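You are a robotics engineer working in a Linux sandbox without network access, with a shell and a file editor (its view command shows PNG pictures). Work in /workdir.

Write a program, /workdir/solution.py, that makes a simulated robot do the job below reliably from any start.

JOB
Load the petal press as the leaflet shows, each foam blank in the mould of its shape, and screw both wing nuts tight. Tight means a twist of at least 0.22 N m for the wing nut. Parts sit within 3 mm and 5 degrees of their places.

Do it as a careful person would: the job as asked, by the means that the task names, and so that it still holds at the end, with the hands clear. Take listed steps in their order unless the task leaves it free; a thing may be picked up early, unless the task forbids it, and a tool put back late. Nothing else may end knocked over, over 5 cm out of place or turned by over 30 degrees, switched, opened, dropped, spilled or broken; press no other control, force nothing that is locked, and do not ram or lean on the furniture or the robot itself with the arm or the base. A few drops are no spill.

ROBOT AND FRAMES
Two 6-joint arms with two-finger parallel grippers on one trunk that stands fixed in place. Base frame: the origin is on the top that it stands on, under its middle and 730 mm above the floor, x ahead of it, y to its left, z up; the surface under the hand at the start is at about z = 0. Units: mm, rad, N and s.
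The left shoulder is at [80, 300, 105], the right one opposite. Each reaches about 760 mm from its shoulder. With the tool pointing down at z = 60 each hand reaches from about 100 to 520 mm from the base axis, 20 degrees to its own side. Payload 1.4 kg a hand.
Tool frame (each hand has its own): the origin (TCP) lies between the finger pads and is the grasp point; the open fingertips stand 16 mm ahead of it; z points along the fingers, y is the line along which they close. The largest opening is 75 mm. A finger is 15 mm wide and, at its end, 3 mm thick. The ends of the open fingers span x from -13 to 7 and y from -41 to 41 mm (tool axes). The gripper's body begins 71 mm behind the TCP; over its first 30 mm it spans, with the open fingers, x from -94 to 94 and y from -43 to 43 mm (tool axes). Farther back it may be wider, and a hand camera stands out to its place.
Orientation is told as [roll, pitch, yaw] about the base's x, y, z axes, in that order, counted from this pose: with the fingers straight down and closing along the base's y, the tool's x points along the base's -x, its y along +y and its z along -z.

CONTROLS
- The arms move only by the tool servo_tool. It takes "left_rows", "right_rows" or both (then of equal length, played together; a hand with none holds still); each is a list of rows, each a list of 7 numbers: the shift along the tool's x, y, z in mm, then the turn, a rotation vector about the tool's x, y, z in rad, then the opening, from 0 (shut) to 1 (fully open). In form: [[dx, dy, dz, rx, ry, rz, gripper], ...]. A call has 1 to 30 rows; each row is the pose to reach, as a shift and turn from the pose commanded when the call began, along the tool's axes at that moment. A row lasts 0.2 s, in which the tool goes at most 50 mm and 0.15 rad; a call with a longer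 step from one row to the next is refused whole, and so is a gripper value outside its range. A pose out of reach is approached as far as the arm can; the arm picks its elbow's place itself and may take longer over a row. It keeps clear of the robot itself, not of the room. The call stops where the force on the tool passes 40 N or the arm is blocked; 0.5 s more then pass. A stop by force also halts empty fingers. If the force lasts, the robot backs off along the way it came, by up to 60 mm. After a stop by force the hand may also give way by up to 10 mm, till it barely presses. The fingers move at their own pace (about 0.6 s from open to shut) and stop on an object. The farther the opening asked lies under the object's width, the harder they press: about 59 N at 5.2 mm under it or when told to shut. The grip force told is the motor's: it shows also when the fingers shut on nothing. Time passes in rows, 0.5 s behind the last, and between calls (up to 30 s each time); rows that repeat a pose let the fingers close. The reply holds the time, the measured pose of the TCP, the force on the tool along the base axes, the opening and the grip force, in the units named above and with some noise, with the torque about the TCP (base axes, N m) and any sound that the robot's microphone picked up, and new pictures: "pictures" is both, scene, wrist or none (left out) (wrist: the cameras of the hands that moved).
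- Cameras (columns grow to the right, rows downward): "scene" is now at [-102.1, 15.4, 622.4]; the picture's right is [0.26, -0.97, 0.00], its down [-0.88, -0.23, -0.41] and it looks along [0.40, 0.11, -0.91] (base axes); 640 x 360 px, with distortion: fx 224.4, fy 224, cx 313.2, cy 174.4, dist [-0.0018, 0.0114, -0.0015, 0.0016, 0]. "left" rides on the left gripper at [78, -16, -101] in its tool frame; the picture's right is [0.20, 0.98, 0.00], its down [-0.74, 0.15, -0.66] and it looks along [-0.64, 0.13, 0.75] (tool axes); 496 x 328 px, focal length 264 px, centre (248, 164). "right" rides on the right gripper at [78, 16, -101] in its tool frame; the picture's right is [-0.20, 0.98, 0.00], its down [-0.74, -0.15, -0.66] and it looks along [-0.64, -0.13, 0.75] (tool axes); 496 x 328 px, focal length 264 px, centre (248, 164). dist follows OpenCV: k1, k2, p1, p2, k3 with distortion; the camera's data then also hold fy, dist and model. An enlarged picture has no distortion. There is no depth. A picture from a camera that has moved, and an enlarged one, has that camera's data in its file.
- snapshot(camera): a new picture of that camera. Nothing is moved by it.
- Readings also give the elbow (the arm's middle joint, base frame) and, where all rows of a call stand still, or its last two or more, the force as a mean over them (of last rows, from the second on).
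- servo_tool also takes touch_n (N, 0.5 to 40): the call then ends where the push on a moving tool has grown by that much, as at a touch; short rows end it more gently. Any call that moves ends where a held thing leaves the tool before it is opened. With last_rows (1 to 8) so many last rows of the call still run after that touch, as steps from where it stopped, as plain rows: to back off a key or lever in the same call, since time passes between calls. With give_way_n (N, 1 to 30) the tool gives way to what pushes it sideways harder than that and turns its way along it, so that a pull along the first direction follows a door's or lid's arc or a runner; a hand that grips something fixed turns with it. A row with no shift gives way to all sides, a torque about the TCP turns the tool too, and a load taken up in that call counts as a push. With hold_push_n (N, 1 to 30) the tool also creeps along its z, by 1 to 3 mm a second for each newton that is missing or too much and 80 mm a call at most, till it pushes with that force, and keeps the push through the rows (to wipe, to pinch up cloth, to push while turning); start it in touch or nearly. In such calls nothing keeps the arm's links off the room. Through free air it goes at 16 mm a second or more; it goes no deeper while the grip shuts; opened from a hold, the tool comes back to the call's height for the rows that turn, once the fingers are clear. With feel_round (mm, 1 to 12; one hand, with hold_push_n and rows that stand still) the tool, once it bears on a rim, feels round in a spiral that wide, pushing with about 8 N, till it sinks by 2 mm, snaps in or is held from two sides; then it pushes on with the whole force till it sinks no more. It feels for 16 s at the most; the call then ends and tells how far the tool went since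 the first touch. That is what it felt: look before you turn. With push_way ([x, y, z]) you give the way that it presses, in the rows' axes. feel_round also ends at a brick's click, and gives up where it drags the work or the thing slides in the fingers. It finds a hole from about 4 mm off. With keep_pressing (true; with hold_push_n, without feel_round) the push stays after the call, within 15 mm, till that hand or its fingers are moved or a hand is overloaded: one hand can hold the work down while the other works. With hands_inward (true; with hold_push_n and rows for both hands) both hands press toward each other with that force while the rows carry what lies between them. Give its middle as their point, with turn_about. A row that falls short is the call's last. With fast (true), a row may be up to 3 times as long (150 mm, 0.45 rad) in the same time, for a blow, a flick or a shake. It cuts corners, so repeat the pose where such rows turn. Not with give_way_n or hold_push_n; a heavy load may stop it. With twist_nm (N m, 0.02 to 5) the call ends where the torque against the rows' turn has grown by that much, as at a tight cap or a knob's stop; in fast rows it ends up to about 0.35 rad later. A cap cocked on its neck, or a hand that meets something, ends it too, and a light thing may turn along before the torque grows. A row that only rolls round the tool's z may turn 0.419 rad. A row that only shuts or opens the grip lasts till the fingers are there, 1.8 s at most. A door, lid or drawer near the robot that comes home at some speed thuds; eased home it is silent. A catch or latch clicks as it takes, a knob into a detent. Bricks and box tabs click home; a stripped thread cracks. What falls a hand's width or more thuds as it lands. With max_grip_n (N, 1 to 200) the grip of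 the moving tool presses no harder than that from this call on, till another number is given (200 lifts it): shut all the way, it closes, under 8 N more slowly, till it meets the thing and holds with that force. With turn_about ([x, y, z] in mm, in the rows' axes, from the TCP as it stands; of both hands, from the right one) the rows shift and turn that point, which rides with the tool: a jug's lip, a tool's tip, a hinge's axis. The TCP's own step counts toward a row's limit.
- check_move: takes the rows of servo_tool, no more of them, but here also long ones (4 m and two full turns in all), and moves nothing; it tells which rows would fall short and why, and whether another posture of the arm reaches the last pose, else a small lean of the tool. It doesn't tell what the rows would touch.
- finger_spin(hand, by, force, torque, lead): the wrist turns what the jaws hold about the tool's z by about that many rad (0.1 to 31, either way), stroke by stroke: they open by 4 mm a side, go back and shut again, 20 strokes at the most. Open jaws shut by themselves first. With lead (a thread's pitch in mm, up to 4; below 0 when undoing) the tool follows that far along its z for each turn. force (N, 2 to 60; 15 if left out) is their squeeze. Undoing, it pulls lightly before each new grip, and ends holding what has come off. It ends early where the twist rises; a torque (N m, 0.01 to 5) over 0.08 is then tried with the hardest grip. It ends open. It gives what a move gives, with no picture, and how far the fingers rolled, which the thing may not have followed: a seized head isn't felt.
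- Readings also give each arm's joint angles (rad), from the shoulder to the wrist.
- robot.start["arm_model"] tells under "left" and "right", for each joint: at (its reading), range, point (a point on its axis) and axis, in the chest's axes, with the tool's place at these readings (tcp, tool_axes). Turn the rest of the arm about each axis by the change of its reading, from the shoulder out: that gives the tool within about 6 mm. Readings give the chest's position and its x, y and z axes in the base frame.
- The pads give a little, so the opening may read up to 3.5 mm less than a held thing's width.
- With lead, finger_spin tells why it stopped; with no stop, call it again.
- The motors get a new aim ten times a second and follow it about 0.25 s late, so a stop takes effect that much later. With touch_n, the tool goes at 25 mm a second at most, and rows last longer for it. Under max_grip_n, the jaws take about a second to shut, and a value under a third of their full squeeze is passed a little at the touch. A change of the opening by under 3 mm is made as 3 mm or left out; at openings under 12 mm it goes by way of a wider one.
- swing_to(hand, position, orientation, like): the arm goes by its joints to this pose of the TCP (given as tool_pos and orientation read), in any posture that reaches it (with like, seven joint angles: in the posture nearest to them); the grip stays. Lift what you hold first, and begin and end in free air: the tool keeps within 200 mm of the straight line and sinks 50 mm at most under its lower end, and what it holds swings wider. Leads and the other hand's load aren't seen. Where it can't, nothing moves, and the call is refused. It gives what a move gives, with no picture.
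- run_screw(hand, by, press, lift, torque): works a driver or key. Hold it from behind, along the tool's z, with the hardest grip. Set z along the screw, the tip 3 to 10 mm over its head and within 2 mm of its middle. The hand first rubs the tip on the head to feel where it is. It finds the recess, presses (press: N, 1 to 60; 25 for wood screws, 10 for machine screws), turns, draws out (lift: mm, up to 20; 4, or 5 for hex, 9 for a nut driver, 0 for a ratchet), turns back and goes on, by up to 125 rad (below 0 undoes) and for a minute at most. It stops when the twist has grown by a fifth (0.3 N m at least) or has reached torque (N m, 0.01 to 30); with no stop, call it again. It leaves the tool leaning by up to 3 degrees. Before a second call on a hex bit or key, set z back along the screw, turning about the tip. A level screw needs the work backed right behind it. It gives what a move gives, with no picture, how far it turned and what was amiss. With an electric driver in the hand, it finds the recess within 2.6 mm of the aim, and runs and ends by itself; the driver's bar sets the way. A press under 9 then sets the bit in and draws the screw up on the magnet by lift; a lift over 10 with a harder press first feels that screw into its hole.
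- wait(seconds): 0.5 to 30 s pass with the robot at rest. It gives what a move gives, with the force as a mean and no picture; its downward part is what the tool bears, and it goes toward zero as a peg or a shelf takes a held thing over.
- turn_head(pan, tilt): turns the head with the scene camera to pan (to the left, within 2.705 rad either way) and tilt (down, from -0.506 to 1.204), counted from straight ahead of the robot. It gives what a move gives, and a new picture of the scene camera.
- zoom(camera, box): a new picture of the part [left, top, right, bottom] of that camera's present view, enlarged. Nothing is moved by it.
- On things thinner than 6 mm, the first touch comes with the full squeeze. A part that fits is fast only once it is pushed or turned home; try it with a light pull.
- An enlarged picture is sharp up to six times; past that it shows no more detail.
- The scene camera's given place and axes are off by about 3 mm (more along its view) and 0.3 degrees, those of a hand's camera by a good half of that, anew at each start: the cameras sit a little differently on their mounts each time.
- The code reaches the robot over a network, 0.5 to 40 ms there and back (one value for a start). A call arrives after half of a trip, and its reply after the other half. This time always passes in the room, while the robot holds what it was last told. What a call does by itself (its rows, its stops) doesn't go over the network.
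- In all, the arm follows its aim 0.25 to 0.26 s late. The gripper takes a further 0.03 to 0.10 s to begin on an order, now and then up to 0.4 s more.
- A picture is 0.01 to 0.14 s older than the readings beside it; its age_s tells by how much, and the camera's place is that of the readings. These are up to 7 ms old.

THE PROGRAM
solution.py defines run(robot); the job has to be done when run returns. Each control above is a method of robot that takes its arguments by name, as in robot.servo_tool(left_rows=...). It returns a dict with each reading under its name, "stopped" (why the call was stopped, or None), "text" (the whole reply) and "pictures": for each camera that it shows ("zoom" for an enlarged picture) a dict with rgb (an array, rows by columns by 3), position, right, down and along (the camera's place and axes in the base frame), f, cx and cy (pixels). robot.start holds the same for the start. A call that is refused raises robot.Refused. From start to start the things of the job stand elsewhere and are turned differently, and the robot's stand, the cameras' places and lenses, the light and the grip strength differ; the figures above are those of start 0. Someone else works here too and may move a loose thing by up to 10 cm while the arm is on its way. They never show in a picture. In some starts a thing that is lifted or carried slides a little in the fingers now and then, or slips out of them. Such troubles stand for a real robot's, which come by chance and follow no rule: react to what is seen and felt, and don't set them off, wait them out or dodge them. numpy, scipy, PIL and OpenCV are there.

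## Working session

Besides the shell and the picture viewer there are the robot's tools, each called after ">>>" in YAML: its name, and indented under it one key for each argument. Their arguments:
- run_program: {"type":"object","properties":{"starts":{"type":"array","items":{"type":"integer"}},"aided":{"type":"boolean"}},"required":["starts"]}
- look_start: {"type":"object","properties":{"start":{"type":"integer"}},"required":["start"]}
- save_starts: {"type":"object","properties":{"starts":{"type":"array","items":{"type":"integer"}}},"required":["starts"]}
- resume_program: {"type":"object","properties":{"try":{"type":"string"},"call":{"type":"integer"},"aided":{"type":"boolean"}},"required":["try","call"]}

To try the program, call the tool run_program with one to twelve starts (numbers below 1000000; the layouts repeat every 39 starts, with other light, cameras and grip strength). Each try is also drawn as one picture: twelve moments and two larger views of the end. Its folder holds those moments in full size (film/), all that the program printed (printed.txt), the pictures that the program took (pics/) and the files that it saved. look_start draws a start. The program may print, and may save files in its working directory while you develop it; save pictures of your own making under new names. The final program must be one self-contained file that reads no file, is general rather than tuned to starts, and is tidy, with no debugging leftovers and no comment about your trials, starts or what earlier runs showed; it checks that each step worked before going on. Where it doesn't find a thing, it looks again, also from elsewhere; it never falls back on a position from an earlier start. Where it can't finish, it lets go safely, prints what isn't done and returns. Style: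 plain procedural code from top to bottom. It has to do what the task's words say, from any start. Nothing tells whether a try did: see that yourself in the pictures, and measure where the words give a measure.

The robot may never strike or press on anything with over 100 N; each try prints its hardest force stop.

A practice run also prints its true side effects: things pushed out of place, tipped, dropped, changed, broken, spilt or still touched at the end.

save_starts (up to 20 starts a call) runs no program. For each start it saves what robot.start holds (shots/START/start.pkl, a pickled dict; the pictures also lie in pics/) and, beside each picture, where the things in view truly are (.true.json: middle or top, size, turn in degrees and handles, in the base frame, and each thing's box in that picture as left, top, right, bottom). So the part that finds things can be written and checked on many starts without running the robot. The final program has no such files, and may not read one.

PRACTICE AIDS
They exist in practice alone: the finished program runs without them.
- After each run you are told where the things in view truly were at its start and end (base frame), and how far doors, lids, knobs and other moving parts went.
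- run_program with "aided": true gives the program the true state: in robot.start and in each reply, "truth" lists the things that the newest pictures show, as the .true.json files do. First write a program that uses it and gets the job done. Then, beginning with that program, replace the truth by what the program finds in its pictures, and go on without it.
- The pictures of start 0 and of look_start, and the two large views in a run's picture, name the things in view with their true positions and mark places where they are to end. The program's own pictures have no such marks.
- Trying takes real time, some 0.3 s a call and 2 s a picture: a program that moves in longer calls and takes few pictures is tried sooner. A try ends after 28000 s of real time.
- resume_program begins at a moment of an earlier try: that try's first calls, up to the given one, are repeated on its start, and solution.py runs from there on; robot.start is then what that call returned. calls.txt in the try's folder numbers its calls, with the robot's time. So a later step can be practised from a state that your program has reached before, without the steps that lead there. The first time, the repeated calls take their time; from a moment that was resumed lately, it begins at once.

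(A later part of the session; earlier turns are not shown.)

```bash
cd /workdir && cat src/5_motion.py src/6_survey.py
```

```text
# ---------------------------------------------------------------- moving the arms

FRICTION = np.array([0.42, 1.15, 1.15, 0.92, 0.62, 0.6]) * DEG  # how far each joint trails its aim, to begin with
JOINT_SCATTER = np.array([0.18, 0.3, 0.3, 0.12, 0.08, 0.1]) * DEG  # how far a small step of each may miss
ROW_MM, ROW_RAD = 47.0, 0.14


def start_arms():
    S.arms, S.pedestals, S.mishaps = {}, {}, []
    S.fixtures = [(MAST, pose())] + [(PILLAR, pose(foot)) for foot in ARM_FOOT.values()]
    for hand in HANDS:
        T = read_pose(S.robot.start, hand)
        S.arms[hand] = SimpleNamespace(q=backward(hand, T), aim=backward(hand, T), grip=1.0, opening=FULL_OPENING,
                                       lag={-1: -FRICTION, 1: FRICTION.copy()}, boost=np.full(6, 0.25 * DEG),
                                       slack=np.zeros(6), holding=0.0)


def take_reply(reply):
    S.reply = reply
    for hand in HANDS:
        note_joints(hand, backward(hand, read_pose(reply, hand)))
        S.arms[hand].opening = float(np.clip(reply[hand + "_width"], 0, FULL_OPENING))
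    return reply


def check_load(hand, stopped):
    """A thing that has left the fingers is forgotten, to be looked for anew."""
    name = carried(hand)
    if name and (S.arms[hand].opening < 0.6 * S.arms[hand].holding or "left the" in (stopped or "")):
        del S.things[name]
        set_grip(hand, open_width(name), 3, max_grip_n=200)
        raise Slip(f"the {name} has slipped out of the fingers")


def rows_needed(hand, a, b, speed=1.0):
    poses = [forward(hand, a + (b - a) * s) for s in np.linspace(0, 1, 5)]
    steps = np.array([between(A, B) for A, B in zip(poses, poses[1:])])
    return max(1, int(np.ceil(4 * max(norm(steps[:, :3]).max() / ROW_MM, norm(steps[:, 3:]).max() / ROW_RAD) / speed)))


def joint_line(hand, a, b, speed=1.0):
    count = rows_needed(hand, a, b, speed)
    return [a + (b - a) * (k + 1) / count for k in range(count)]


def regain_aim(hand):
    """After a stop the robot's aim isn't known; aiming at the present pose makes it known again."""
    S.arms[hand].aim = S.arms[hand].q
    try:
        take_reply(S.robot.swing_to(hand=hand, position=[float(v) for v in S.reply[hand + "_tool_pos"]],
                                    orientation=[float(v) for v in S.reply[hand + "_orientation"]]))
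    except S.robot.Refused:
        pass


def send(hand, aims, **options):
    """Plays these joint aims, one to a row where the steps allow it. False if the call was stopped."""
    arm, aims = S.arms[hand], list(np.clip(aims, JOINT_LOW + 0.002, JOINT_HIGH - 0.002))
    while aims:
        rows = [row for a, b in zip([arm.aim] + aims, aims) for row in joint_line(hand, a, b)]
        rows, aims, origin = rows[:20], rows[20:], forward(hand, arm.aim)
        steps = [[*between(origin, forward(hand, row)).tolist(), arm.grip] for row in rows]
        reply = take_reply(S.robot.servo_tool(**{hand + "_rows": steps}, **options))
        arm.aim = rows[-1]
        if "out of reach" in reply["text"]:
            print("   SHORT", reply["text"].split("\n")[0][:200], arm.q / DEG)  #D
            S.mishaps.append((hand, tool_pose(hand)))
        if reply["stopped"] or "out of reach" in reply["text"]:
            print("   STOPPED", reply["stopped"])  #D
            regain_aim(hand)
        check_load(hand, reply["stopped"])
        if "left the" in (reply["stopped"] or ""):  # with nothing held, something has only brushed past the fingers
            aims = rows[min(norm(np.array(rows) - arm.q).argmin() + 1, len(rows) - 1):] + aims
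        elif reply["stopped"]:
            return False
    return True


def drive(hand, path, hold=2, learn=True, **options):
    """Takes the joints along a path of readings. Each aim leads by what friction will hold the joint back."""
    arm = S.arms[hand]
    q, way, run_up, aims = arm.q, np.zeros(6), np.zeros(6), []
    for goal in path:
        change = np.where(np.abs(goal - q) > 0.06 * DEG, goal - q, 0)
        run_up = np.where(change * way < 0, 0, run_up) + np.abs(change)
        way, q = np.where(change != 0, np.sign(change), way), q + change
        aims.append(q + np.select([way < 0, way > 0], [arm.lag[-1], arm.lag[1]], (arm.lag[-1] + arm.lag[1]) / 2))
    if not send(hand, aims + aims[-1:] * hold, **options):
        return False
    if learn and hold >= 2:
        free = (aims[-1] > JOINT_LOW) & (aims[-1] < JOINT_HIGH) & (run_up > 0.5 * DEG)
        miss = np.clip(q - arm.q, -0.6 * DEG, 0.6 * DEG) * free
        for side in (-1, 1):
            lag = arm.lag[side] + miss * np.where(way == side, 0.7, -0.2)
            arm.lag[side] = np.clip(lag, side * FRICTION - 0.9 * DEG, side * FRICTION + 0.9 * DEG)
    return True


def set_grip(hand, opening, rows=2, **options):
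    S.arms[hand].grip = float(np.clip(opening / FULL_OPENING, 0, 1))
    return send(hand, [S.arms[hand].aim] * rows, **options)


def pulse(hand, change):
    """Shifts joints by fractions of a degree: a short push beyond their friction, then an aim at rest."""
    arm = S.arms[hand]
    start, way = arm.q, np.sign(change)
    middle = start + (arm.lag[-1] + arm.lag[1]) / 2
    push = np.abs(change) / 0.6 + (arm.lag[1] - arm.lag[-1]) / 2 + arm.boost
    done = send(hand, [middle + way * push] + [middle + change] * 2)
    arm.boost = np.clip(arm.boost + 0.6 * way * (start + change - arm.q), -0.3 * DEG, 1.2 * DEG)
    return done


def align(hand, goal, point, tolerance, tries=14):
    """Brings the tool to its goal within a tolerance at a point that it carries, along the base's axes.
    Each try moves only the joints that promise the least error. Gives what is left, in tolerances."""
    arm = S.arms[hand]

    def error(q):
        T = tool_at(hand, q)
        turned = Rotation.from_matrix(T[:3, :3] @ goal[:3, :3].T).as_rotvec()
        return np.r_[apply(T, point) - apply(goal, point), turned] / tolerance

    for attempt in range(tries):
        e = error(arm.q)
        if norm(e) < 1:
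            break
        if attempt == 7:
            regain_aim(hand)
        J = np.transpose([(error(arm.q + 1e-5 * d) - e) / 1e-5 for d in np.eye(6)])
        options = []
        for chosen in list(product((0, 1), repeat=6))[1:]:
            change = -np.linalg.lstsq(J * chosen, e, rcond=None)[0] * chosen
            scatter = np.minimum(JOINT_SCATTER + 0.2 * np.abs(change), 0.35 * DEG) * chosen
            beyond = np.maximum(1.5 * DEG - joint_room(arm.q + change), 0) / DEG
            options.append((norm(e + J @ change) ** 2 + 0.5 * (norm(J.T) ** 2) @ scatter ** 2 + 20 * beyond, change))
        change = min(options, key=lambda option: option[0])[1]
        before = arm.q  #D
        if not (pulse(hand, change) if np.abs(change).max() < 0.7 * DEG else drive(hand, [arm.q + change])):
            break
        print("     try", fmt(e * tolerance), change / DEG, (arm.q - before) / DEG, arm.boost / DEG)  #D
    print("   align", attempt, fmt(error(arm.q) * tolerance))  #D
    return norm(error(arm.q))


def straight(hand, goal, step=12.0, **options):
    """Moves the tool along a straight line, step mm to a row."""
    start = tool_pose(hand)
    d = between(start, goal)
    count = max(1, int(np.ceil(max(norm(d[:3]) / step, norm(d[3:]) / 0.1))))
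    path = [joints_for(hand, nudge(start, d * (k + 1) / count)) for k in range(count)]
    return drive(hand, [np.clip(q, JOINT_LOW, JOINT_HIGH) for q in path], **options)


def sink(hand, depth):
    """Lowers the tool by the shoulder alone, so that the other joints keep their places."""
    q = S.arms[hand].q
    rate = (forward(hand, q + (0, 1e-4, 0, 0, 0, 0)) - forward(hand, q))[2, 3] / 1e-4
    return drive(hand, [q - np.array([0, depth / rate, 0, 0, 0, 0]) * k / 3 for k in (1, 2, 3)], learn=False)


def sinking_drift(hand, point, depth):
    """How far a point of the tool moves sideways while the shoulder lowers it."""
    here, there = (apply(forward(hand, S.arms[hand].q + (0, d, 0, 0, 0, 0)), point) for d in (0, 1e-4))
    return (there - here) * (1, 1, 0) * depth / (here - there)[2]


# ---------------------------------------------------------------- keeping clear

PARKED = np.array([0, -0.65, 1.5, 0.1, 0, 0])  # leaning back, out of the head camera's view
MAST_FOOT = shape([prism(oval(58, 58, corners=8), 0, 25, 15)])
MAST = shape([prism(oval(42, 42, corners=8), 0, 600, 30)] + MAST_FOOT.solids)
WRIST = shape([prism(oval(42, 42, corners=8), -42, 42, 30)])
PILLAR = shape([prism(oval(66, 66, corners=12), 0, 200, 20), box((-36, 34), (-100, 100), (0, 8), 15)])
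LEAFLET = shape([solid([(x, y, z) for x, z in ((15, 0), (280, 0), (280, 275), (210, 275)) for y in (-225, 225)], 15)])


def placed(body, T):
    points = apply(T, body.corners)
    return SimpleNamespace(body=body, T=T, low=points.min(axis=0), high=points.max(axis=0))


def limbs(hand, q, opening):
    """A hand and its arm at these joint readings: their shapes, each with its pose."""
    return [(hand_shape(hand, round(opening)), tool_at(hand, q)), (arm_shape(hand, q), pose())]


def obstacles(hand=None, ignored=None):
    """What there is to keep clear of. For a hand, that takes in the other one if it is holding something out."""
    found = [(SHAPES[name], thing_pose(name)) for name, thing in S.things.items() if name != ignored and thing.holder not in HANDS]
    found += [pedestal for name, pedestal in S.pedestals.items() if name != ignored]
    other = other_hand(hand)
    if hand and carried(other):
        found += limbs(other, S.arms[other].q, S.arms[other].opening)
        found += [(SHAPES[name], thing_pose(name)) for name in {carried(other)} - {ignored}]
    return [placed(*item) for item in found + S.fixtures]


def room(body, T, world):
    """The distance of a shape from the nearest obstacle, 30 mm at the most."""
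    it = placed(body, T)
    return min([30.0] + [gap(body, T, o.body, o.T) for o in world if np.maximum(o.low - it.high, it.low - o.high).max() < 30])


def carried(hand):
    return next((name for name, thing in S.things.items() if thing.holder == hand), None)


def clearance(hand, q, world):
    """The distance of the hand, its wrist and its load from the obstacles and the table."""
    T, name = tool_at(hand, q), carried(hand)
    bodies = [(hand_shape(hand, round(S.arms[hand].opening)), T)] + ([(SHAPES[name], T @ held_pose(name))] if name else [])
    bodies += [(WRIST, pose(point)) for point in arm_points(hand, q)[2:]]
    return min(min(room(body, B, world), apply(B, body.corners)[:, 2].min() - 6) for body, B in bodies)


def leaning_joints(hand, T, most=90):
    """The joints for a tool pose, with the tool leaning outward as far as is needed to reach it."""
    outward = np.arctan2(*(T[:3, 3] - ARM_FOOT[hand])[1::-1])
    for lean in np.arange(0, most + 1, 4) * DEG:
        q = joints_for(hand, pose(T[:3, 3], lean * np.array([np.sin(outward), -np.cos(outward), 0])) @ frame((0, 0, 0), *T[:3, :3].T))
        if joint_room(q) > 2 * DEG:
            return q
    return None


def park(hand):
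    if np.abs(S.arms[hand].q - PARKED).max() > 0.1:
        travel(hand, PARKED, hold=1)


def waypoints(hand, q, world):
    """Postures by which to leave or reach this one: above it, behind it and at random round it."""
    T, random = tool_at(hand, q), np.random.default_rng(0)
    poses = [shift(z=rise) @ T for rise in (25, 60, 110, 170, 230, 300)] + [T @ shift(z=-back) for back in (40, 90)]
    poses += [pose(step) @ T @ turn(*lean) for step, lean in zip(random.normal((0, 0, 90), 55, (14, 3)), random.normal(0, 0.2, (14, 3)))]
    found = [leaning_joints(hand, each) for each in poses if each[2, 3] < 420]
    return [each for each in found if each is not None and clearance(hand, each, world) > 4]


def route(hand, goal):
    """The rows of the shortest way to these joint readings that keeps clear of everything, or as clear as can be."""
    world, stops = obstacles(hand), [S.arms[hand].q, goal]
    ends = [(forward(hand, q)[:3, 3], clearance(hand, q, world)) for q in stops]

    def check(a, b):
        """The least clearance on a leg, and its price for what it lacks; near the ends less is asked."""
        line, k, least, lack = joint_line(hand, a, b, 0.1), 0, 30, 0
        while k < len(line) and lack < 100:
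            have, place = clearance(hand, line[k], world), forward(hand, line[k])[:3, 3]
            wanted = min(28, *(clear + 0.2 * norm(place - end) for end, clear in ends)) - 3
            least, lack = min(least, have), max(lack, wanted - have + 10 * max(min(wanted, 5) - have, 0))
            k += max(1, int(have / 6))
        return least, 0.2 * lack

    checked = dict.fromkeys([(0, 1), (1, 0)], check(*stops))
    if checked[0, 1][1] > 0:
        stops += waypoints(hand, stops[0], world) + waypoints(hand, goal, world) + [HOME - (0, 0.4, 0, 0.5, 0, 0)]
    cost = 0.2 + norm((np.array(stops)[:, None] - stops) * (1.5, 1.5, 1.5, 1, 1, 0.7))
    cost[0, 1] = cost[1, 0] = cost[0, 1] + checked[0, 1][1]
    while True:
        following, legs = dijkstra(cost, indices=1, return_predecessors=True)[1], []
        while not legs or legs[-1][1] != 1:
            here = legs[-1][1] if legs else 0
            legs.append((here, following[here]))
        fresh = [leg for leg in legs if leg not in checked]
        if not fresh:
            break
        for a, b in fresh:
            checked[a, b] = checked[b, a] = check(stops[a], stops[b])
            cost[a, b] = cost[b, a] = cost[a, b] + checked[a, b][1]
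        if len(checked) > 1000:
            cost += [[0 if (a, b) in checked else 1000 for a in range(len(cost))] for b in range(len(cost))]
    print(f"   travel {hand} legs={len(legs)} checks={len(checked) // 2} margin={-max(checked[leg][1] for leg in legs) / 0.2:.0f} least {min(checked[leg][0] for leg in legs):.0f} ends {ends[0][1]:.0f} {ends[1][1]:.0f}")  #D
    return [q for a, b in legs for q in joint_line(hand, stops[a], stops[b], np.interp(checked[a, b][0], (8, 24), (0.35, 0.9))) + [stops[b]]]


def travel(hand, goal, hold=2):
    if goal is not PARKED and not carried(other_hand(hand)):
        park(other_hand(hand))
    if not drive(hand, route(hand, goal)[:-1], hold):
        raise Setback(f"the {hand} arm was stopped on its way")


# ---------------------------------------------------------------- surveying the table

CELL = 2.0  # mm to a pixel of the map, a picture of the table as from straight above
GRID = np.stack(np.meshgrid(np.arange(-90, 660, CELL), np.arange(-630, 780, CELL), [15.0]), axis=-1)[:, :, 0]
COLOURS = {  # log red and log blue over green, and log brightness, against the table's grey; then how far they vary
    "table": ((0, 0, -0.1), (0.06, 0.06, 0.35)), "wood": ((0.2, -0.37, -0.2), (0.08, 0.12, 0.4)),
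    "base": ((-0.06, 0.07, -0.9), (0.12, 0.12, 0.25)), "washer": ((0.05, -0.07, -0.7), (0.11, 0.14, 0.3)),
    "nut": ((0.22, -1.0, -0.9), (0.12, 0.25, 0.8)), "blue": ((-0.57, 0.46, -0.55), (0.2, 0.15, 0.5)),
    "orange": ((0.46, -0.85, -0.5), (0.11, 0.25, 0.5)), "teal": ((-0.86, 0.02, -0.45), (0.3, 0.12, 0.5)),
    "leaf": ((-1.2, -0.75, -1.0), (0.4, 0.25, 0.5)), "lily": ((-0.02, 0.02, 0.35), (0.08, 0.08, 0.27)),
    "tulip": ((2.2, 0.56, -1.1), (0.7, 0.5, 0.5))}
RESTING = {"base": (0, spread(40, 40, 0.2, 0.05, 0.05, 3)), "plate": (4, spread(40, 40, 3, 4, 2.5, 3)),
           "blank": (10, spread(40, 40, 4, 4, 3, 5)), "washer": (10, spread(40, 40, 4, 2, 2, 1)),
           "nut": (3, spread(40, 40, 3, 5, 5, 8))}  # the height at which things lie, and the doubt about a new find
SWUNG_IN = np.array([0.6, 0.45, 0.85, 0.3, 0, 0])  # the right arm reaching inward, to show the table behind it


def covered(view, bodies):
    """The pixels of a picture that these shapes cover, each given with its pose in the base frame."""
    mask, back = np.zeros(view.size[::-1], np.uint8), inv(eye_pose(view))
    for body, T in bodies:
        for points in (apply(back @ T, part.corners) for part in body.solids):
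            if points[:, 2].max() > 20:
                cv2.fillConvexPoly(mask, cv2.convexHull(project(view, np.maximum(points, (-9e9, -9e9, 20))).astype(np.int32)), 1)
    return mask


def tones(rgb):
    logs = np.log(rgb + 4)
    return np.stack([logs[..., 0] - logs[..., 1], logs[..., 2] - logs[..., 1], logs.mean(axis=-1)], axis=-1)


def likeness(shades, colour):
    middle, scatter = COLOURS[colour]
    return np.exp(-(((np.maximum(shades, (-1.3, -1.0, -1.3)) - middle) / scatter) ** 2).sum(axis=-1) / 2).astype(np.float32)


def table_map(views):
    """The map of these pictures in tones against the table's grey, which is the commonest pale colour."""
    colours, seen = np.zeros(GRID.shape, np.float32), np.zeros(GRID.shape[:2], bool)
    for view in views:
        bodies = [(MAST_FOOT, pose())]
        for hand in HANDS:
            opening = round(S.arms[hand].opening)
            bodies += [(finger_shape(opening), tool_pose(hand))] if hand == view.camera else [
                (hand_shape(hand, opening), tool_pose(hand)), (arm_shape(hand, S.arms[hand].q), pose())]
        points = apply(inv(eye_pose(view)), GRID)
        pixels = project(view, points)
        fresh = in_picture(view, pixels, 1) & (points[..., 2] > 0) & ~seen & (sample(covered(view, bodies), pixels) == 0)
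        colours[fresh] = sample(blurred(view, 0.6), pixels)[fresh]
        seen |= fresh
    shades = tones(colours)
    some = shades[seen & (norm(GRID[..., :2] - (250, 100)) < 480)]
    some = some[::1 + len(some) // 1500]
    alike = norm((some[:, None] - some) / (0.05, 0.05, 0.25)) < 1
    grey = np.median(some[alike[(alike.sum(axis=1) * np.exp(-(norm(some[:, :2]) / 0.35) ** 2)).argmax()]], axis=0)
    return SimpleNamespace(shades=shades - grey, seen=seen, grey=grey)


def at_points(image, points):
    """The values of a map at these points of the base frame."""
    return sample(image.astype(np.float32), (points[..., :2] - GRID[0, 0, :2]) / CELL + 0.5)


def footprint(name, yaw, margin=0.0):
    """A thing's outline on the map, filled and grown by a margin."""
    body = SHAPES[name].solids[0]
    span = np.arange(-(size := int(norm(body.corners[:, :2]).max() / CELL) + 10), size + 1) * CELL
    points = np.stack(np.meshgrid(span, span, [1.0]), axis=-1).reshape(-1, 3)
    sides = body.planes[np.abs(body.planes[:, 2]) < 0.5]
    inside = (apply(turn(z=-yaw), points) @ sides[:, :3].T + sides[:, 3]).max(axis=1) < margin
    return inside.reshape(len(span), -1).astype(np.float32)


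def mean_under(image, mask):
    return cv2.filter2D(image, -1, mask / mask.sum(), borderType=cv2.BORDER_CONSTANT)


def candidates(chart, name):
    """Poses on the map with a patch of a thing's colour and outline, each with its score, the best first.
    The bar has the colour of the boards and is told by its two holes."""
    kind, seen = kind_of(name), chart.seen.astype(np.float32)
    like = likeness(chart.shades, "wood" if name == "bar" else name.split()[0]) * seen
    ground = np.maximum(likeness(chart.shades, "wood"), likeness(chart.shades, "table")) * seen
    light = cv2.GaussianBlur(chart.shades[..., 2], (0, 0), 0.8)
    around = np.min([at_points(light, GRID[..., :2] + step) for step in oval(9, 9, corners=8)], axis=0)
    holes = cv2.dilate(np.clip((around - light) / 0.5, 0, 1), np.ones((4, 4)))
    inner, outer = (8, 17) if kind == "nut" else (0, 3)
    yaws, scores = np.arange(0, 180, 180 if kind in ("nut", "washer") else 6) * DEG, []
    for yaw in yaws:
        inside, ring = footprint(name, yaw, inner), footprint(name, yaw, outer + 7) - footprint(name, yaw, outer)
        shown = mean_under(seen, inside)
        score = mean_under(like, inside) / (shown + 0.01)
        if name == "bar":
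            score *= np.minimum(*(at_points(holes, GRID + side * STUD_X * turn(z=yaw)[:3, 0]) for side in (-1, 1)))
        else:
            score -= mean_under(like, ring)
        if kind in ("nut", "washer"):
            score *= (2.3 if kind == "nut" else 1.4) * np.minimum(1, 1.5 * mean_under(ground, ring))
        scores.append(score * (shown > 0.7) * (np.abs(GRID[..., 0] - 280) < 320))
    best, found = np.max(scores, axis=0), []
    while len(found) < 6 and best.max() > 0.45:
        cell = np.unravel_index(best.argmax(), best.shape)
        found.append((pose(GRID[cell], (0, 0, yaws[np.argmax([score[cell] for score in scores])])), best[cell]))
        print(f"   candidate {name} {best.max():.2f} {GRID[cell][:2]} {heading(found[-1][0]) / DEG:.0f}")  #D
        best[norm(GRID - GRID[cell]) < max(0.8 * SHAPES[name].radius, 20)] = 0
    return found


def has_veins(view, T):
    """Whether the plate whose top is at T bears a cover's fine white lines."""
    points = apply(inv(eye_pose(view)) @ T, np.stack(np.meshgrid(np.arange(-45, 46), np.arange(-20, 21), [0]), axis=-1)[:, :, 0])
    colours = sample(blurred(view, 0.5), project(view, points))
    ground = np.median(colours, axis=(0, 1))
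    lines = cv2.morphologyEx(colours[..., ground.argmin()] / ground.max(), cv2.MORPH_TOPHAT, np.ones((9, 9)))
    print(f"   veins {np.percentile(lines, 96):.2f}")  #D
    return np.percentile(lines, 96) > 0.24


def nut_pose(view, chart, T):
    """The pose in which a nut best covers the brass in the picture near T."""
    body, back = SHAPES["nut 1"], inv(eye_pose(view))
    brass = likeness(tones(blurred(view, 0.7)) - chart.grey, "nut") > 0.3
    brass &= covered(view, [(shape([prism(oval(27, 27), 0, 17)]), T)]) > 0
    best = (0, T)
    for yaw, (tilt, roll) in product(np.arange(0, 360, 12) * DEG, ((0, 0), (90, 0), (90, 19), (90, -19), (123, 0))):
        rest = turn(z=yaw) @ turn(y=tilt * DEG) @ turn(z=roll * DEG)
        N = shift(*T[:2, 3], T[2, 3] - apply(rest, body.corners)[:, 2].min()) @ rest
        if brass.any() and (mask := covered(view, [(body, N)])).any():
            off = (np.argwhere(brass).mean(axis=0) - np.argwhere(mask).mean(axis=0))[::-1] / view.f * (back @ N)[2, 3]
            slant = (back[:2, :2] - np.outer((back @ N)[:2, 3], back[2, :2]) / (back @ N)[2, 3])
            N = shift(*np.linalg.solve(slant, off)) @ N
            mask = covered(view, [(body, N)]) > 0
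            best = max(best, ((mask & brass).sum() / (mask | brass).sum(), N), key=lambda option: option[0])
    print(f"   nut overlap {best[0]:.2f}")  #D
    return best[1]


def resting_pose(view, name, T):
    """Where a thing lies that the map shows at T: the line of sight is followed down to what bears it."""
    eye = eye_pose(view)[:3, 3]
    line = eye + (T[:3, 3] - eye) * np.linspace(0.3, 1.2, 500)[:, None]
    borne = line[:, 2] < RESTING[kind_of(name)][0] + 4
    for other in (each for each, thing in S.things.items() if each == "base" or thing.holder == "base"):
        borne |= outside(shape(SHAPES[other].solids[:1]), apply(inv(thing_pose(other)) @ shift(z=-4), line)) < 0
    return pose(line[borne.argmax()] - (0, 0, 4), (0, 0, heading(T)))


def is_known(camera, name, T):
    """Whether the line of sight to this pose of a thing goes through the middle of another one of its kind."""
    def middle(each, B):
        return apply(inv(eye_pose(S.lenses[camera])) @ B, SHAPES[each].corners.mean(axis=0))

    line = middle(name, T) / norm(middle(name, T))
    others = [each for each in S.things if each != name and kind_of(each) == kind_of(name) != "blank"]
    return any(norm(np.cross(line, middle(each, thing_pose(each)))) < 15 for each in others)


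def recognise(chart, camera, name):
    """Tries the map's candidates for a thing in a close picture each, until its model fits."""
    kind = kind_of(name)
    for T, score in candidates(chart, name):
        view = None if is_known(camera, name, T) else zoom(camera, apply(T, 1.4 * SHAPES[name].points * (1, 1, 0.8)))
        if view is None or name.endswith(("mould", "cover")) and has_veins(view, T) != name.endswith("cover"):
            continue
        T = nut_pose(view, chart, resting_pose(view, name, T)) if kind == "nut" else resting_pose(view, name, T)
        set_thing(name, T, RESTING[kind][1])
        spotted = (inv(eye_pose(view)) @ T)[:3, 3]
        insist(lambda x: (inv(eye_pose(view, x)) @ thing_pose(name, x))[:3, 3] - spotted, (3, 3, 40), name, camera)
        if observe(view, name, np.clip(1.15 - score, 0.45, 0.65)) and not is_known(camera, name, thing_pose(name)):
            return True
        del S.things[name]
    return False


def head_map():
    """The map as the head camera sees it, from nine enlarged pictures."""
    size = S.lenses["scene"].size
    boxes = [[int(v) for v in np.r_[size * corner, size * corner + 0.36 * size]] for corner in product((0, 0.32, 0.64), repeat=2)]
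    return table_map([as_view("scene", S.robot.zoom(camera="scene", box=part)["pictures"]["zoom"]) for part in boxes])


def maps_from_everywhere():
    """Maps by the head with the arms in different places, then by the hands, each with its camera."""
    for hand in HANDS:
        park(hand)
    yield head_map(), "scene"
    for hand, side in zip(HANDS, (1, -1)):
        travel(hand, SWUNG_IN * (-side, 1, 1, 1, 1, 1))
        yield head_map(), "scene"
    for (x, y), (hand, side) in product(((200, 430), (400, 150), (430, 480), (160, 70)), zip(HANDS, (1, -1))):
        for q in viewpoints(hand, np.array([x, y * side, 0.0]), 330)[:1]:
            travel(hand, q, hold=3)
            yield table_map([snapshot(hand)]), hand


def find(*names):
    """Finds these things anew, looking from more and more places. False if one stays missing."""
    for name in names:
        S.things.pop(name, None)
    for chart, camera in maps_from_everywhere() if names else ():
        for name in names:
            if name not in S.things:
                recognise(chart, camera, name)
        if all(name in S.things for name in names):
            return True
    return not names


def note_surroundings(chart):
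    """Takes from a map where the leaflet leans, and where the table (0) and the boards (their height) are bare."""
    wood, table = (likeness(chart.shades, colour) > 0.25 for colour in ("wood", "table"))
    slope = norm(np.stack(np.gradient(chart.shades[..., 2]), axis=-1))
    printed = np.float32(np.minimum(slope / 0.06, 1) * (norm(chart.shades[..., :2]) < 0.25) * chart.seen)
    strip = cv2.blur(printed, (20, 210))
    score = (np.roll(strip, -10, axis=1) - np.roll(strip, 10, axis=1)) * (np.abs(GRID[..., 0] - 535) < 75)
    S.fixtures.append((LEAFLET, pose(GRID[np.unravel_index(score.argmax(), score.shape)] * (1, 1, 0))))
    print("   leaflet", S.fixtures[-1][1][:3, 3])  #D
    S.ground = np.where(chart.seen & (wood | table), wood * BOARD_H, np.nan)
    for name in S.things:
        near = outside(SHAPES[name], apply(inv(thing_pose(name)), GRID.reshape(-1, 3))) < 6
        S.ground[near.reshape(S.ground.shape)] = np.nan
        if kind_of(name) in FLAT:
            insist(lambda x: thing_pose(name, x)[2, [0, 1, 3]] - (0, 0, PEDESTAL_H), (DEG, DEG, 0.5), name)
            outline = 0.6 * SHAPES[name].solids[0].corners[:, :2]
            S.pedestals[name] = (shape([prism(outline, -PEDESTAL_H, 0, 6)]), thing_pose(name))
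```

```bash
cd /workdir && cat src/7_handling.py
```

```text
# ---------------------------------------------------------------- looking with the hands

def look(hand, *names):
    """Takes a picture with a hand's camera and fits these things in it. True if the first one is there."""
    view = snapshot(hand)
    return [observe(view, name) for name in names][0]


def viewpoints(hand, target, distance):
    """The postures in which a hand's camera has the target in front of it, clear of the fingers."""
    world, found = obstacles(hand), []
    outward = np.arctan2(*(target - ARM_FOOT[hand])[1::-1])
    ahead = apply(MOUNT[hand], np.array([0, -0.22, 0.975]) * distance)
    for roll, lean, side in product((0, -40, 40, -80, 80), (0, -30, -15, 15, 30, 45), (0, -20, 20)):
        T = pose(target, (0, 0, outward)) @ turn(y=-lean * DEG) @ turn(x=side * DEG) @ turn(z=roll * DEG) @ DOWN @ pose(-ahead)
        q = joints_for(hand, T)
        steep = (target - apply(T, MOUNT[hand][:3, 3]))[2] < -0.6 * distance
        if steep and joint_room(q) > 4 * DEG and clearance(hand, q, world) > 28:
            found.append(q)
    return found


def calibrate(name, hand, count=4):
    """Learns an arm's errors by looking at a thing from postures that differ as much as they can."""
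    centre = apply(thing_pose(name), SHAPES[name].points.mean(axis=0) * 0.6)
    postures = [q for distance in (230, 290) for q in viewpoints(hand, centre, distance)]
    used, seen = [], 0
    while postures and seen < count and len(used) < 2 * count:
        if used:
            postures.sort(key=lambda q: min(norm((q - u) * (2, 2, 2, 1, 2, 1)) for u in used))
        else:
            postures.sort(key=lambda q: abs(q[5]) + abs(q[4]) + abs(q[1:4].sum() - 2.8), reverse=True)
        used.append(postures.pop())
        travel(hand, used[-1], hold=3)
        view = snapshot(hand)
        if len(used) <= 2:
            observe(view, "fingers")
        seen += bool(observe(view, name, 0.62))
    if not seen:
        del S.things[name]
        raise Setback(f"the {hand} hand doesn't see the {name}")


# ---------------------------------------------------------------- choosing grasps

def tool_on(along, depth, lean):
    """The tool with its fingertips at (along, 0, depth), its camera toward +x and leaning down by so many degrees."""
    return shift(along, 0, depth + 6 * abs(np.sin(lean * DEG))) @ turn(y=lean * DEG) @ turn(x=np.pi) @ shift(z=-FINGERTIP)


@lru_cache(maxsize=None)
def grasps(kind):
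    """The tool's poses on a thing, each with its cost. They close across its y, or on the ends of a nut's hub."""
    if kind == "plate":
        return [(tool_on(x, 1.5, lean), abs(x - 40) / 25 + abs(lean) / 15)
                for x, lean in product(range(-70, 71, 10), (0, 12, -12, 24, -24, 35))]
    if kind == "nut":
        by_wings = [(shift(z=15.5) @ turn(y=lean * DEG) @ turn(x=np.pi) @ shift(z=7.5 - FINGERTIP), abs(lean) / 20)
                    for lean in (0, 12, -12, 24, -24, 35, -35)]
        by_hub = [(shift(z=6.5) @ turn(z=side * lean * DEG) @ turn(y=(tilt - 90) * DEG) @ turn(z=side * np.pi / 2)
                   @ shift(z=4.5 - FINGERTIP), max(lean / 12, -lean / 3) + abs(tilt) / 4)
                  for lean, tilt, side in product((0, 12, 24, -12), (0, 10, -10), (1, -1))]
        return by_wings + by_hub
    return [(tool_on(0, -3 - 6 * abs(np.sin(lean * DEG)) * (kind == "washer"), lean), abs(lean) / 10)
            for lean in (0, 8, -8, 12, 16, -16, 19, 22, -22, 28, 35, -35)]


def holds(hand, name, grasp):
    """Whether the fingers have stopped at the width that this grasp should give."""
    if on_ends(grasp):
        return HUB_H - 2 < S.arms[hand].opening < HUB_H + 6
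    return (0.6 if name in BLANKS else 0.85) * grip_width(name) < S.arms[hand].opening < grip_width(name) + 4


def same_poses(name, T):
    """The poses in which a thing looks as it does at T."""
    count = 12 if kind_of(name) == "washer" else 2
    return [T @ turn(z=2 * np.pi * k / count) for k in range(count)]


def strain(hand, poses, opening, world, leeway=0.0):
    """How poorly the tool fits at these poses: 0 with room to spare, infinite if not at all."""
    spare, clear, body = np.inf, np.inf, hand_shape(hand, opening)
    for T in poses:
        spare = min(spare, joint_room(joints_for(hand, T)) / DEG + leeway)
        clear = min(clear, (apply(T, body.corners)[:, 2] + np.where(body.corners[:, 2] > -50, 12, -BOARD_H)).min() + leeway)
        if spare < 1.5 or clear < 3:
            return np.inf
    clear = min(clear, *(room(body, T, world) + leeway for T in poses))
    mishaps = sum(each == hand and norm(between(poses[0], T) * (1, 1, 1, 100, 100, 100)) < 14 for each, T in S.mishaps)
    return np.inf if clear < 2.5 else 10 * np.exp(-(spare - 1.5) / 2.5) + 10 * np.exp(-(clear - 2.5) / 2.5) + 2 * mishaps


def easiest(hand, name, T, grasp, rises, world, leeway=0.0):
    """The least strain of a grasp on a thing at T and at these heights above, and the same pose that gives it."""
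    lifts = [shift(z=max(rise, 4 * (kind_of(name) in FLAT))) for rise in rises]  # fingertips may stand on what bears it
    return min(((strain(hand, [lift @ same @ grasp for lift in lifts], open_width(name, grasp), world, leeway), same)
                for same in same_poses(name, T)), key=lambda option: option[0])


def present_way(name):
    """The way in which a thing is held, at the cost of the grasp that is most like it."""
    grasp = inv(held_pose(name))
    cost = min(grasps(kind_of(name)), key=lambda option: norm(between(grasp, option[0]) * (1, 1, 1, 60, 60, 60)))[1]
    return SimpleNamespace(hand=S.things[name].holder, grasp=grasp, cost=cost)


def ways_at(name, poses, rises, only=None):
    """The hands and grasps that can hold a thing at one of these poses, cheapest first."""
    found, world = [], obstacles(ignored=name)
    options = [(only.hand, (only.grasp, only.cost))] if only else product(HANDS, grasps(kind_of(name)))
    for hand, (grasp, cost) in options:
        effort, same = min((easiest(hand, name, T, grasp, rises, world, 1.5 * bool(only)) for T in poses), key=lambda option: option[0])
        found.append(SimpleNamespace(hand=hand, grasp=grasp, pose=same, cost=cost + effort))
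    return sorted([way for way in found if np.isfinite(way.cost)], key=lambda way: way.cost)


def best_way(name, T, ways, world):
    """Of these ways, the cheapest one that can also hold the thing at T: its whole cost, the way and the same pose."""
    best = (np.inf, None, None)
    for way in ways:
        if way.cost < best[0]:
            effort, same = easiest(way.hand, name, T, way.grasp, (0, 20), world)
            best = min(best, (way.cost + effort, way, same), key=lambda option: option[0])
    return best


def free_places(name, world):
    """Poses at which a thing can be laid down between the arms, each with its price, cheapest first."""
    spread_out = SHAPES[name].points[::3] * (1.1, 1.25, 0)
    found, random = [], np.random.default_rng(0)
    for x, y, yaw in random.uniform((80, -220, 0), (340, 260, 2 * np.pi), (900, 3)):
        T = pose((x, y, 0), (0, 0, yaw))
        heights = at_points(S.ground, apply(T, spread_out)[None])
        if np.isnan(heights).mean() > 0.15:
            continue
        uneven = np.nanmax(heights) - np.nanmin(heights) > 1
        T = shift(z=np.nanmax(heights)) @ T
        clear = room(SHAPES[name], T, world)
        if clear > 10 and (kind_of(name) == "plate" or not uneven):
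            found.append((T, 3 * uneven + 10 * np.isnan(heights).mean() + (30 - clear) / 8))
    return sorted(found, key=lambda place: place[1])


def best_relay(name, takes, ways, world):
    """Where one of the takes can lay a thing down so that one of the ways can take it up:
    the whole cost, that take and the pose."""
    best, takes = (np.inf, None, None), [way for way in takes if not on_ends(way.grasp)]
    for count, (T, price) in enumerate(free_places(name, world) if takes else ()):
        if best[0] < takes[0].cost + ways[0].cost + 1.5 + count / 15:
            break
        onward = best_way(name, T, ways[:30], world)[0]
        if price + onward + takes[0].cost < best[0]:
            cost, way, same = best_way(name, T, takes[:30], world)
            best = min(best, (price + onward + cost, way, same), key=lambda option: option[0])
    return best


def best_meeting(name, giver, ways, world):
    """The pose in the air at which the other hand can best take a thing over: the cost, its grasp and that pose."""
    taker, best, random = other_hand(giver.hand), (np.inf, None, None), np.random.default_rng(0)
    for way in sorted(ways, key=lambda each: each.cost + 10 * (each.hand != taker))[:4]:
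        for x, y, z, yaw, lean in random.uniform((220, -120, 170, -np.pi, -1.3), (400, 120, 280, np.pi, 1.3), (500, 5)):
            tool = pose((x, y, z), (0, 0, yaw)) @ turn(y=lean) @ DOWN
            for T in same_poses(name, tool @ inv(way.grasp)):
                held = T @ giver.grasp
                cost = way.cost + abs(lean) + z / 100 + strain(giver.hand, [held, held @ shift(z=-50)], open_width(name), world)
                if cost < best[0]:
                    around = world + [placed(*part) for part in limbs(giver.hand, joints_for(giver.hand, held), 20)]
                    cost += strain(taker, [shift(z=rise) @ tool for rise in (0, 24, 60)], open_width(name), around)
                    best = min(best, (cost, way.grasp, T), key=lambda option: option[0])
    return best


# ---------------------------------------------------------------- taking and putting

GRIP_FORCE = {"plate": 200, "blank": 4, "washer": 15, "nut": 30}


def turn_anchor(name, D):
    """Renames a thing's axes by a turn D that leaves its shape the same."""
    F = np.eye(len(S.x))
    F[np.ix_(S.slot[name], S.slot[name])] = block_diag(D[:3, :3].T, D[:3, :3].T)
    S.things[name].anchor = S.things[name].anchor @ D
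    S.x, S.P = F @ S.x, F @ S.P @ F.T


def approach(hand, T, height, *asides):
    """Goes above a tool pose, or as near to that as the arm gets, shifted by one of the asides to have it in view."""
    world = obstacles(hand)
    for rise, aside in product((height, 0.6 * height, 0.3 * height), (*asides, (0, 0, 0))):
        q = leaning_joints(hand, shift(z=rise) @ T @ pose(aside), 25)
        if q is not None and clearance(hand, q, world) > 6:
            return travel(hand, q)
    return travel(hand, np.clip(joints_for(hand, shift(z=0.5 * height) @ T), JOINT_LOW, JOINT_HIGH))


def rise(hand, height, step=15):
    q = leaning_joints(hand, shift(z=height) @ tool_pose(hand), 20)
    straight(hand, shift(z=height) @ tool_pose(hand) if q is None else tool_at(hand, q), step)


def sight(hand, name):
    """Measures a thing where it lies. If it isn't there, it is forgotten, unless this picture shows where it is."""
    if observe(snapshot(hand), name, 0.45 if kind_of(name) == "nut" else 0.55) is False and not carried(other_hand(hand)):
        del S.things[name]
        recognise(table_map([snapshot(hand)]), hand, name)
        raise Setback(f"the {name} isn't where it was")


def look_at_load(hand, name):
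    """Measures how a thing sits in the fingers, where it may have slid."""
    for doubt in (spread(0.4, 0.1, 0.4, 0.3, 0.7, 0.3), spread(8, 1, 4, 2, 12, 4)):
        loosen(name, doubt)
        if look(hand, name):
            return True
    return False


def on_pedestal(name):
    return name in S.pedestals and norm(between(S.pedestals[name][1], thing_pose(name))[:3]) < 10


def take(hand, name, grasp):
    """Measures a thing where it lies or where the other hand holds it out, grips it and gets it free."""
    arm, giver, T = S.arms[hand], S.things[name].holder, thing_pose(name)
    turn_anchor(name, inv(T) @ easiest(hand, name, T, grasp, (0, 20), obstacles(hand, name))[1])
    arm.grip = open_width(name, grasp) / FULL_OPENING
    approach(hand, thing_pose(name) @ grasp, 70, (25, 0, 0))
    sight(hand, name)
    if np.isinf(easiest(hand, name, thing_pose(name), grasp, (0,), obstacles(hand, name), 1.5)[0]):
        raise Setback(f"the {name} needs another grasp")
    for height, step in ((24, 25), (3, 9)):
        straight(hand, shift(z=height) @ thing_pose(name) @ grasp, step)
        sight(hand, name)
    if kind_of(name) in FLAT and not on_pedestal(name):
        grasp = shift(z=2.3) @ grasp
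    align(hand, thing_pose(name) @ grasp, (0, 0, FINGERTIP), spread(1.3, 1.3, 1.2, 2, 2, 2), 6)
    if name in BLANKS:  # the light grip that foam needs would stall where the fingertips rub
        set_grip(hand, 0.87 * grip_width(name))
    set_grip(hand, 0, 3, max_grip_n=GRIP_FORCE[kind_of(name)])
    print(f"   gripped {name}: {arm.opening:.1f} of {grip_width(name):.1f}, {S.reply[hand + '_gripper_force']} N")  #D
    if not holds(hand, name, grasp):
        S.mishaps.append((hand, tool_pose(hand)))
        set_grip(hand, open_width(name, grasp), 3, max_grip_n=200)
        rise(hand, 40)
        loosen(name, spread(5, 5, 2, 3, 3, 8))
        raise Setback(f"the fingers have missed the {name}")
    attach(name, hand)
    arm.holding = arm.opening
    loosen(name, spread(1.5, 3, 1.5, 2, 2, 3))
    insist(lambda x: (held_pose(name, x) @ grasp)[1, [3, 0, 2]], np.array([0.4, DEG, 1.5 * DEG]) * (3 if kind_of(name) == "nut" else 1), name)
    if giver in HANDS:
        set_grip(giver, S.arms[giver].opening + 16, 3, max_grip_n=200)
        straight(giver, tool_pose(giver) @ shift(z=-50), 10)
        park(giver)
    else:
        rise(hand, 25, 8)
    look_at_load(hand, name)
    print("   held", fmt(between(inv(grasp), held_pose(name))))  #D


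def hand_over(name, ways):
    """Holds a thing out to the other hand, which takes it in one of these ways."""
    giver = present_way(name)
    cost, grasp, T = best_meeting(name, giver, ways, obstacles(ignored=name))
    print("   meeting", cost, T is not None and (T[:3, 3], T[:3, 2], fmt(between(turn(x=np.pi), grasp))))  #D
    if np.isinf(cost):
        raise Setback(f"the {name} can't be handed over")
    travel(giver.hand, joints_for(giver.hand, T @ giver.grasp))
    look_at_load(giver.hand, name)
    take(other_hand(giver.hand), name, grasp)


def release(hand, name, holder=None):
    """Opens the fingers; the thing may shift as it comes to rest."""
    attach(name, holder)
    set_grip(hand, open_width(name), 3, max_grip_n=200)
    loosen(name, spread(2, 2, 2, 4, 2, 3))


def put_down(hand, name, T):
    approach(hand, T @ inv(held_pose(name)), 35)
    look_at_load(hand, name)
    straight(hand, shift(z=4) @ T @ inv(held_pose(name)), 10)
    straight(hand, shift(z=-2) @ T @ inv(held_pose(name)), 3, learn=False)
    release(hand, name)
    rise(hand, 45)
    sight(hand, name)


def hook_poses(hand, name):
    """The poses in which the shut fingers stand behind a thing's nearer end, and have drawn it toward the arm."""
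    T, points, world = thing_pose(name), SHAPES[name].points, obstacles(hand, name)
    end = min(apply(T, np.outer((-0.6, 0.6), (points[:, 0].max(), 0, 0))), key=lambda p: norm(p - ARM_FOOT[hand]))
    line = pose(ARM_FOOT[hand], (0, 0, np.arctan2(*(end - ARM_FOOT[hand])[1::-1])))
    out, aside, up = apply(inv(line) @ T, points).T
    behind = (out > out[np.abs(aside) < 10].max() - 15) & (np.abs(aside) < 10)
    tip = line @ shift(out[behind].max() + 14, 0, 0.65 * up[behind].min() + 0.35 * up[behind].max() - 1.5)
    options = []
    for lean, roll in product(range(10, 46, 5), (90, -90)):
        hooked = tip @ turn(y=-lean * DEG) @ DOWN @ turn(z=roll * DEG) @ shift(z=-FINGERTIP)
        poses = [shift(z=20) @ hooked, hooked, pose(-55 * line[:3, 0]) @ hooked]
        options.append((strain(hand, poses[:2], 0, world) + strain(hand, poses[2:], 0, []) + lean / 10, poses))
    cost, poses = min(options, key=lambda option: option[0])
    if np.isinf(cost):
        raise Setback(f"the {name} is out of reach")
    return poses


def draw_nearer(name):
    hand = min(HANDS, key=lambda each: norm(thing_pose(name)[:3, 3] - ARM_FOOT[each]))
    S.arms[hand].grip = 0.0
    approach(hand, hook_poses(hand, name)[0], 15)
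    sight(hand, name)
    for T in hook_poses(hand, name):
        straight(hand, T, 7, learn=False)
    rise(hand, 35)
    if not find(name):
        raise Setback(f"the {name} isn't to be found")


def fetch(name, seats, rises):
    """Takes a thing up so that it can be held at one of the seats, if need be after laying it down elsewhere or
    handing it over. Gives the hand and that seat."""
    ways = ways_at(name, seats, rises)
    for _ in range(8 if ways else 0):
        world, held = obstacles(ignored=name), S.things[name].holder in HANDS
        if held:
            takes = [present_way(name)]
            way = next(iter(ways_at(name, seats, rises, takes[0])), None)
            cost = way.cost if way else np.inf
        else:
            cost, way, _ = best_way(name, thing_pose(name), ways, world)
            takes = ways_at(name, [thing_pose(name)], (0, 20))
        detour, first, place = best_relay(name, takes if cost > 9 + ways[0].cost else [], ways, world)
        print(f"   plan {name}: {len(ways)} ways from {ways[0].cost:.1f}, direct {cost:.1f}, relay {detour:.1f}")  #D
        if not takes:
            draw_nearer(name)
        elif not held:
            if np.isinf(min(cost, detour)):
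                way = min(takes, key=lambda each: each.cost + 6 * (each.hand == ways[0].hand))
            elif detour + 5 < cost:
                way = first
            print("   way", way.hand, fmt(between(turn(x=np.pi), way.grasp)))  #D
            take(way.hand, name, way.grasp)
        elif np.isinf(min(cost, detour)):
            hand_over(name, ways)
        elif detour + 5 < cost:
            print("   relay", place[:3, 3], heading(place) / DEG)  #D
            put_down(first.hand, name, place)
        else:
            return way.hand, way.pose
    raise Setback(f"the {name} is out of reach")
```

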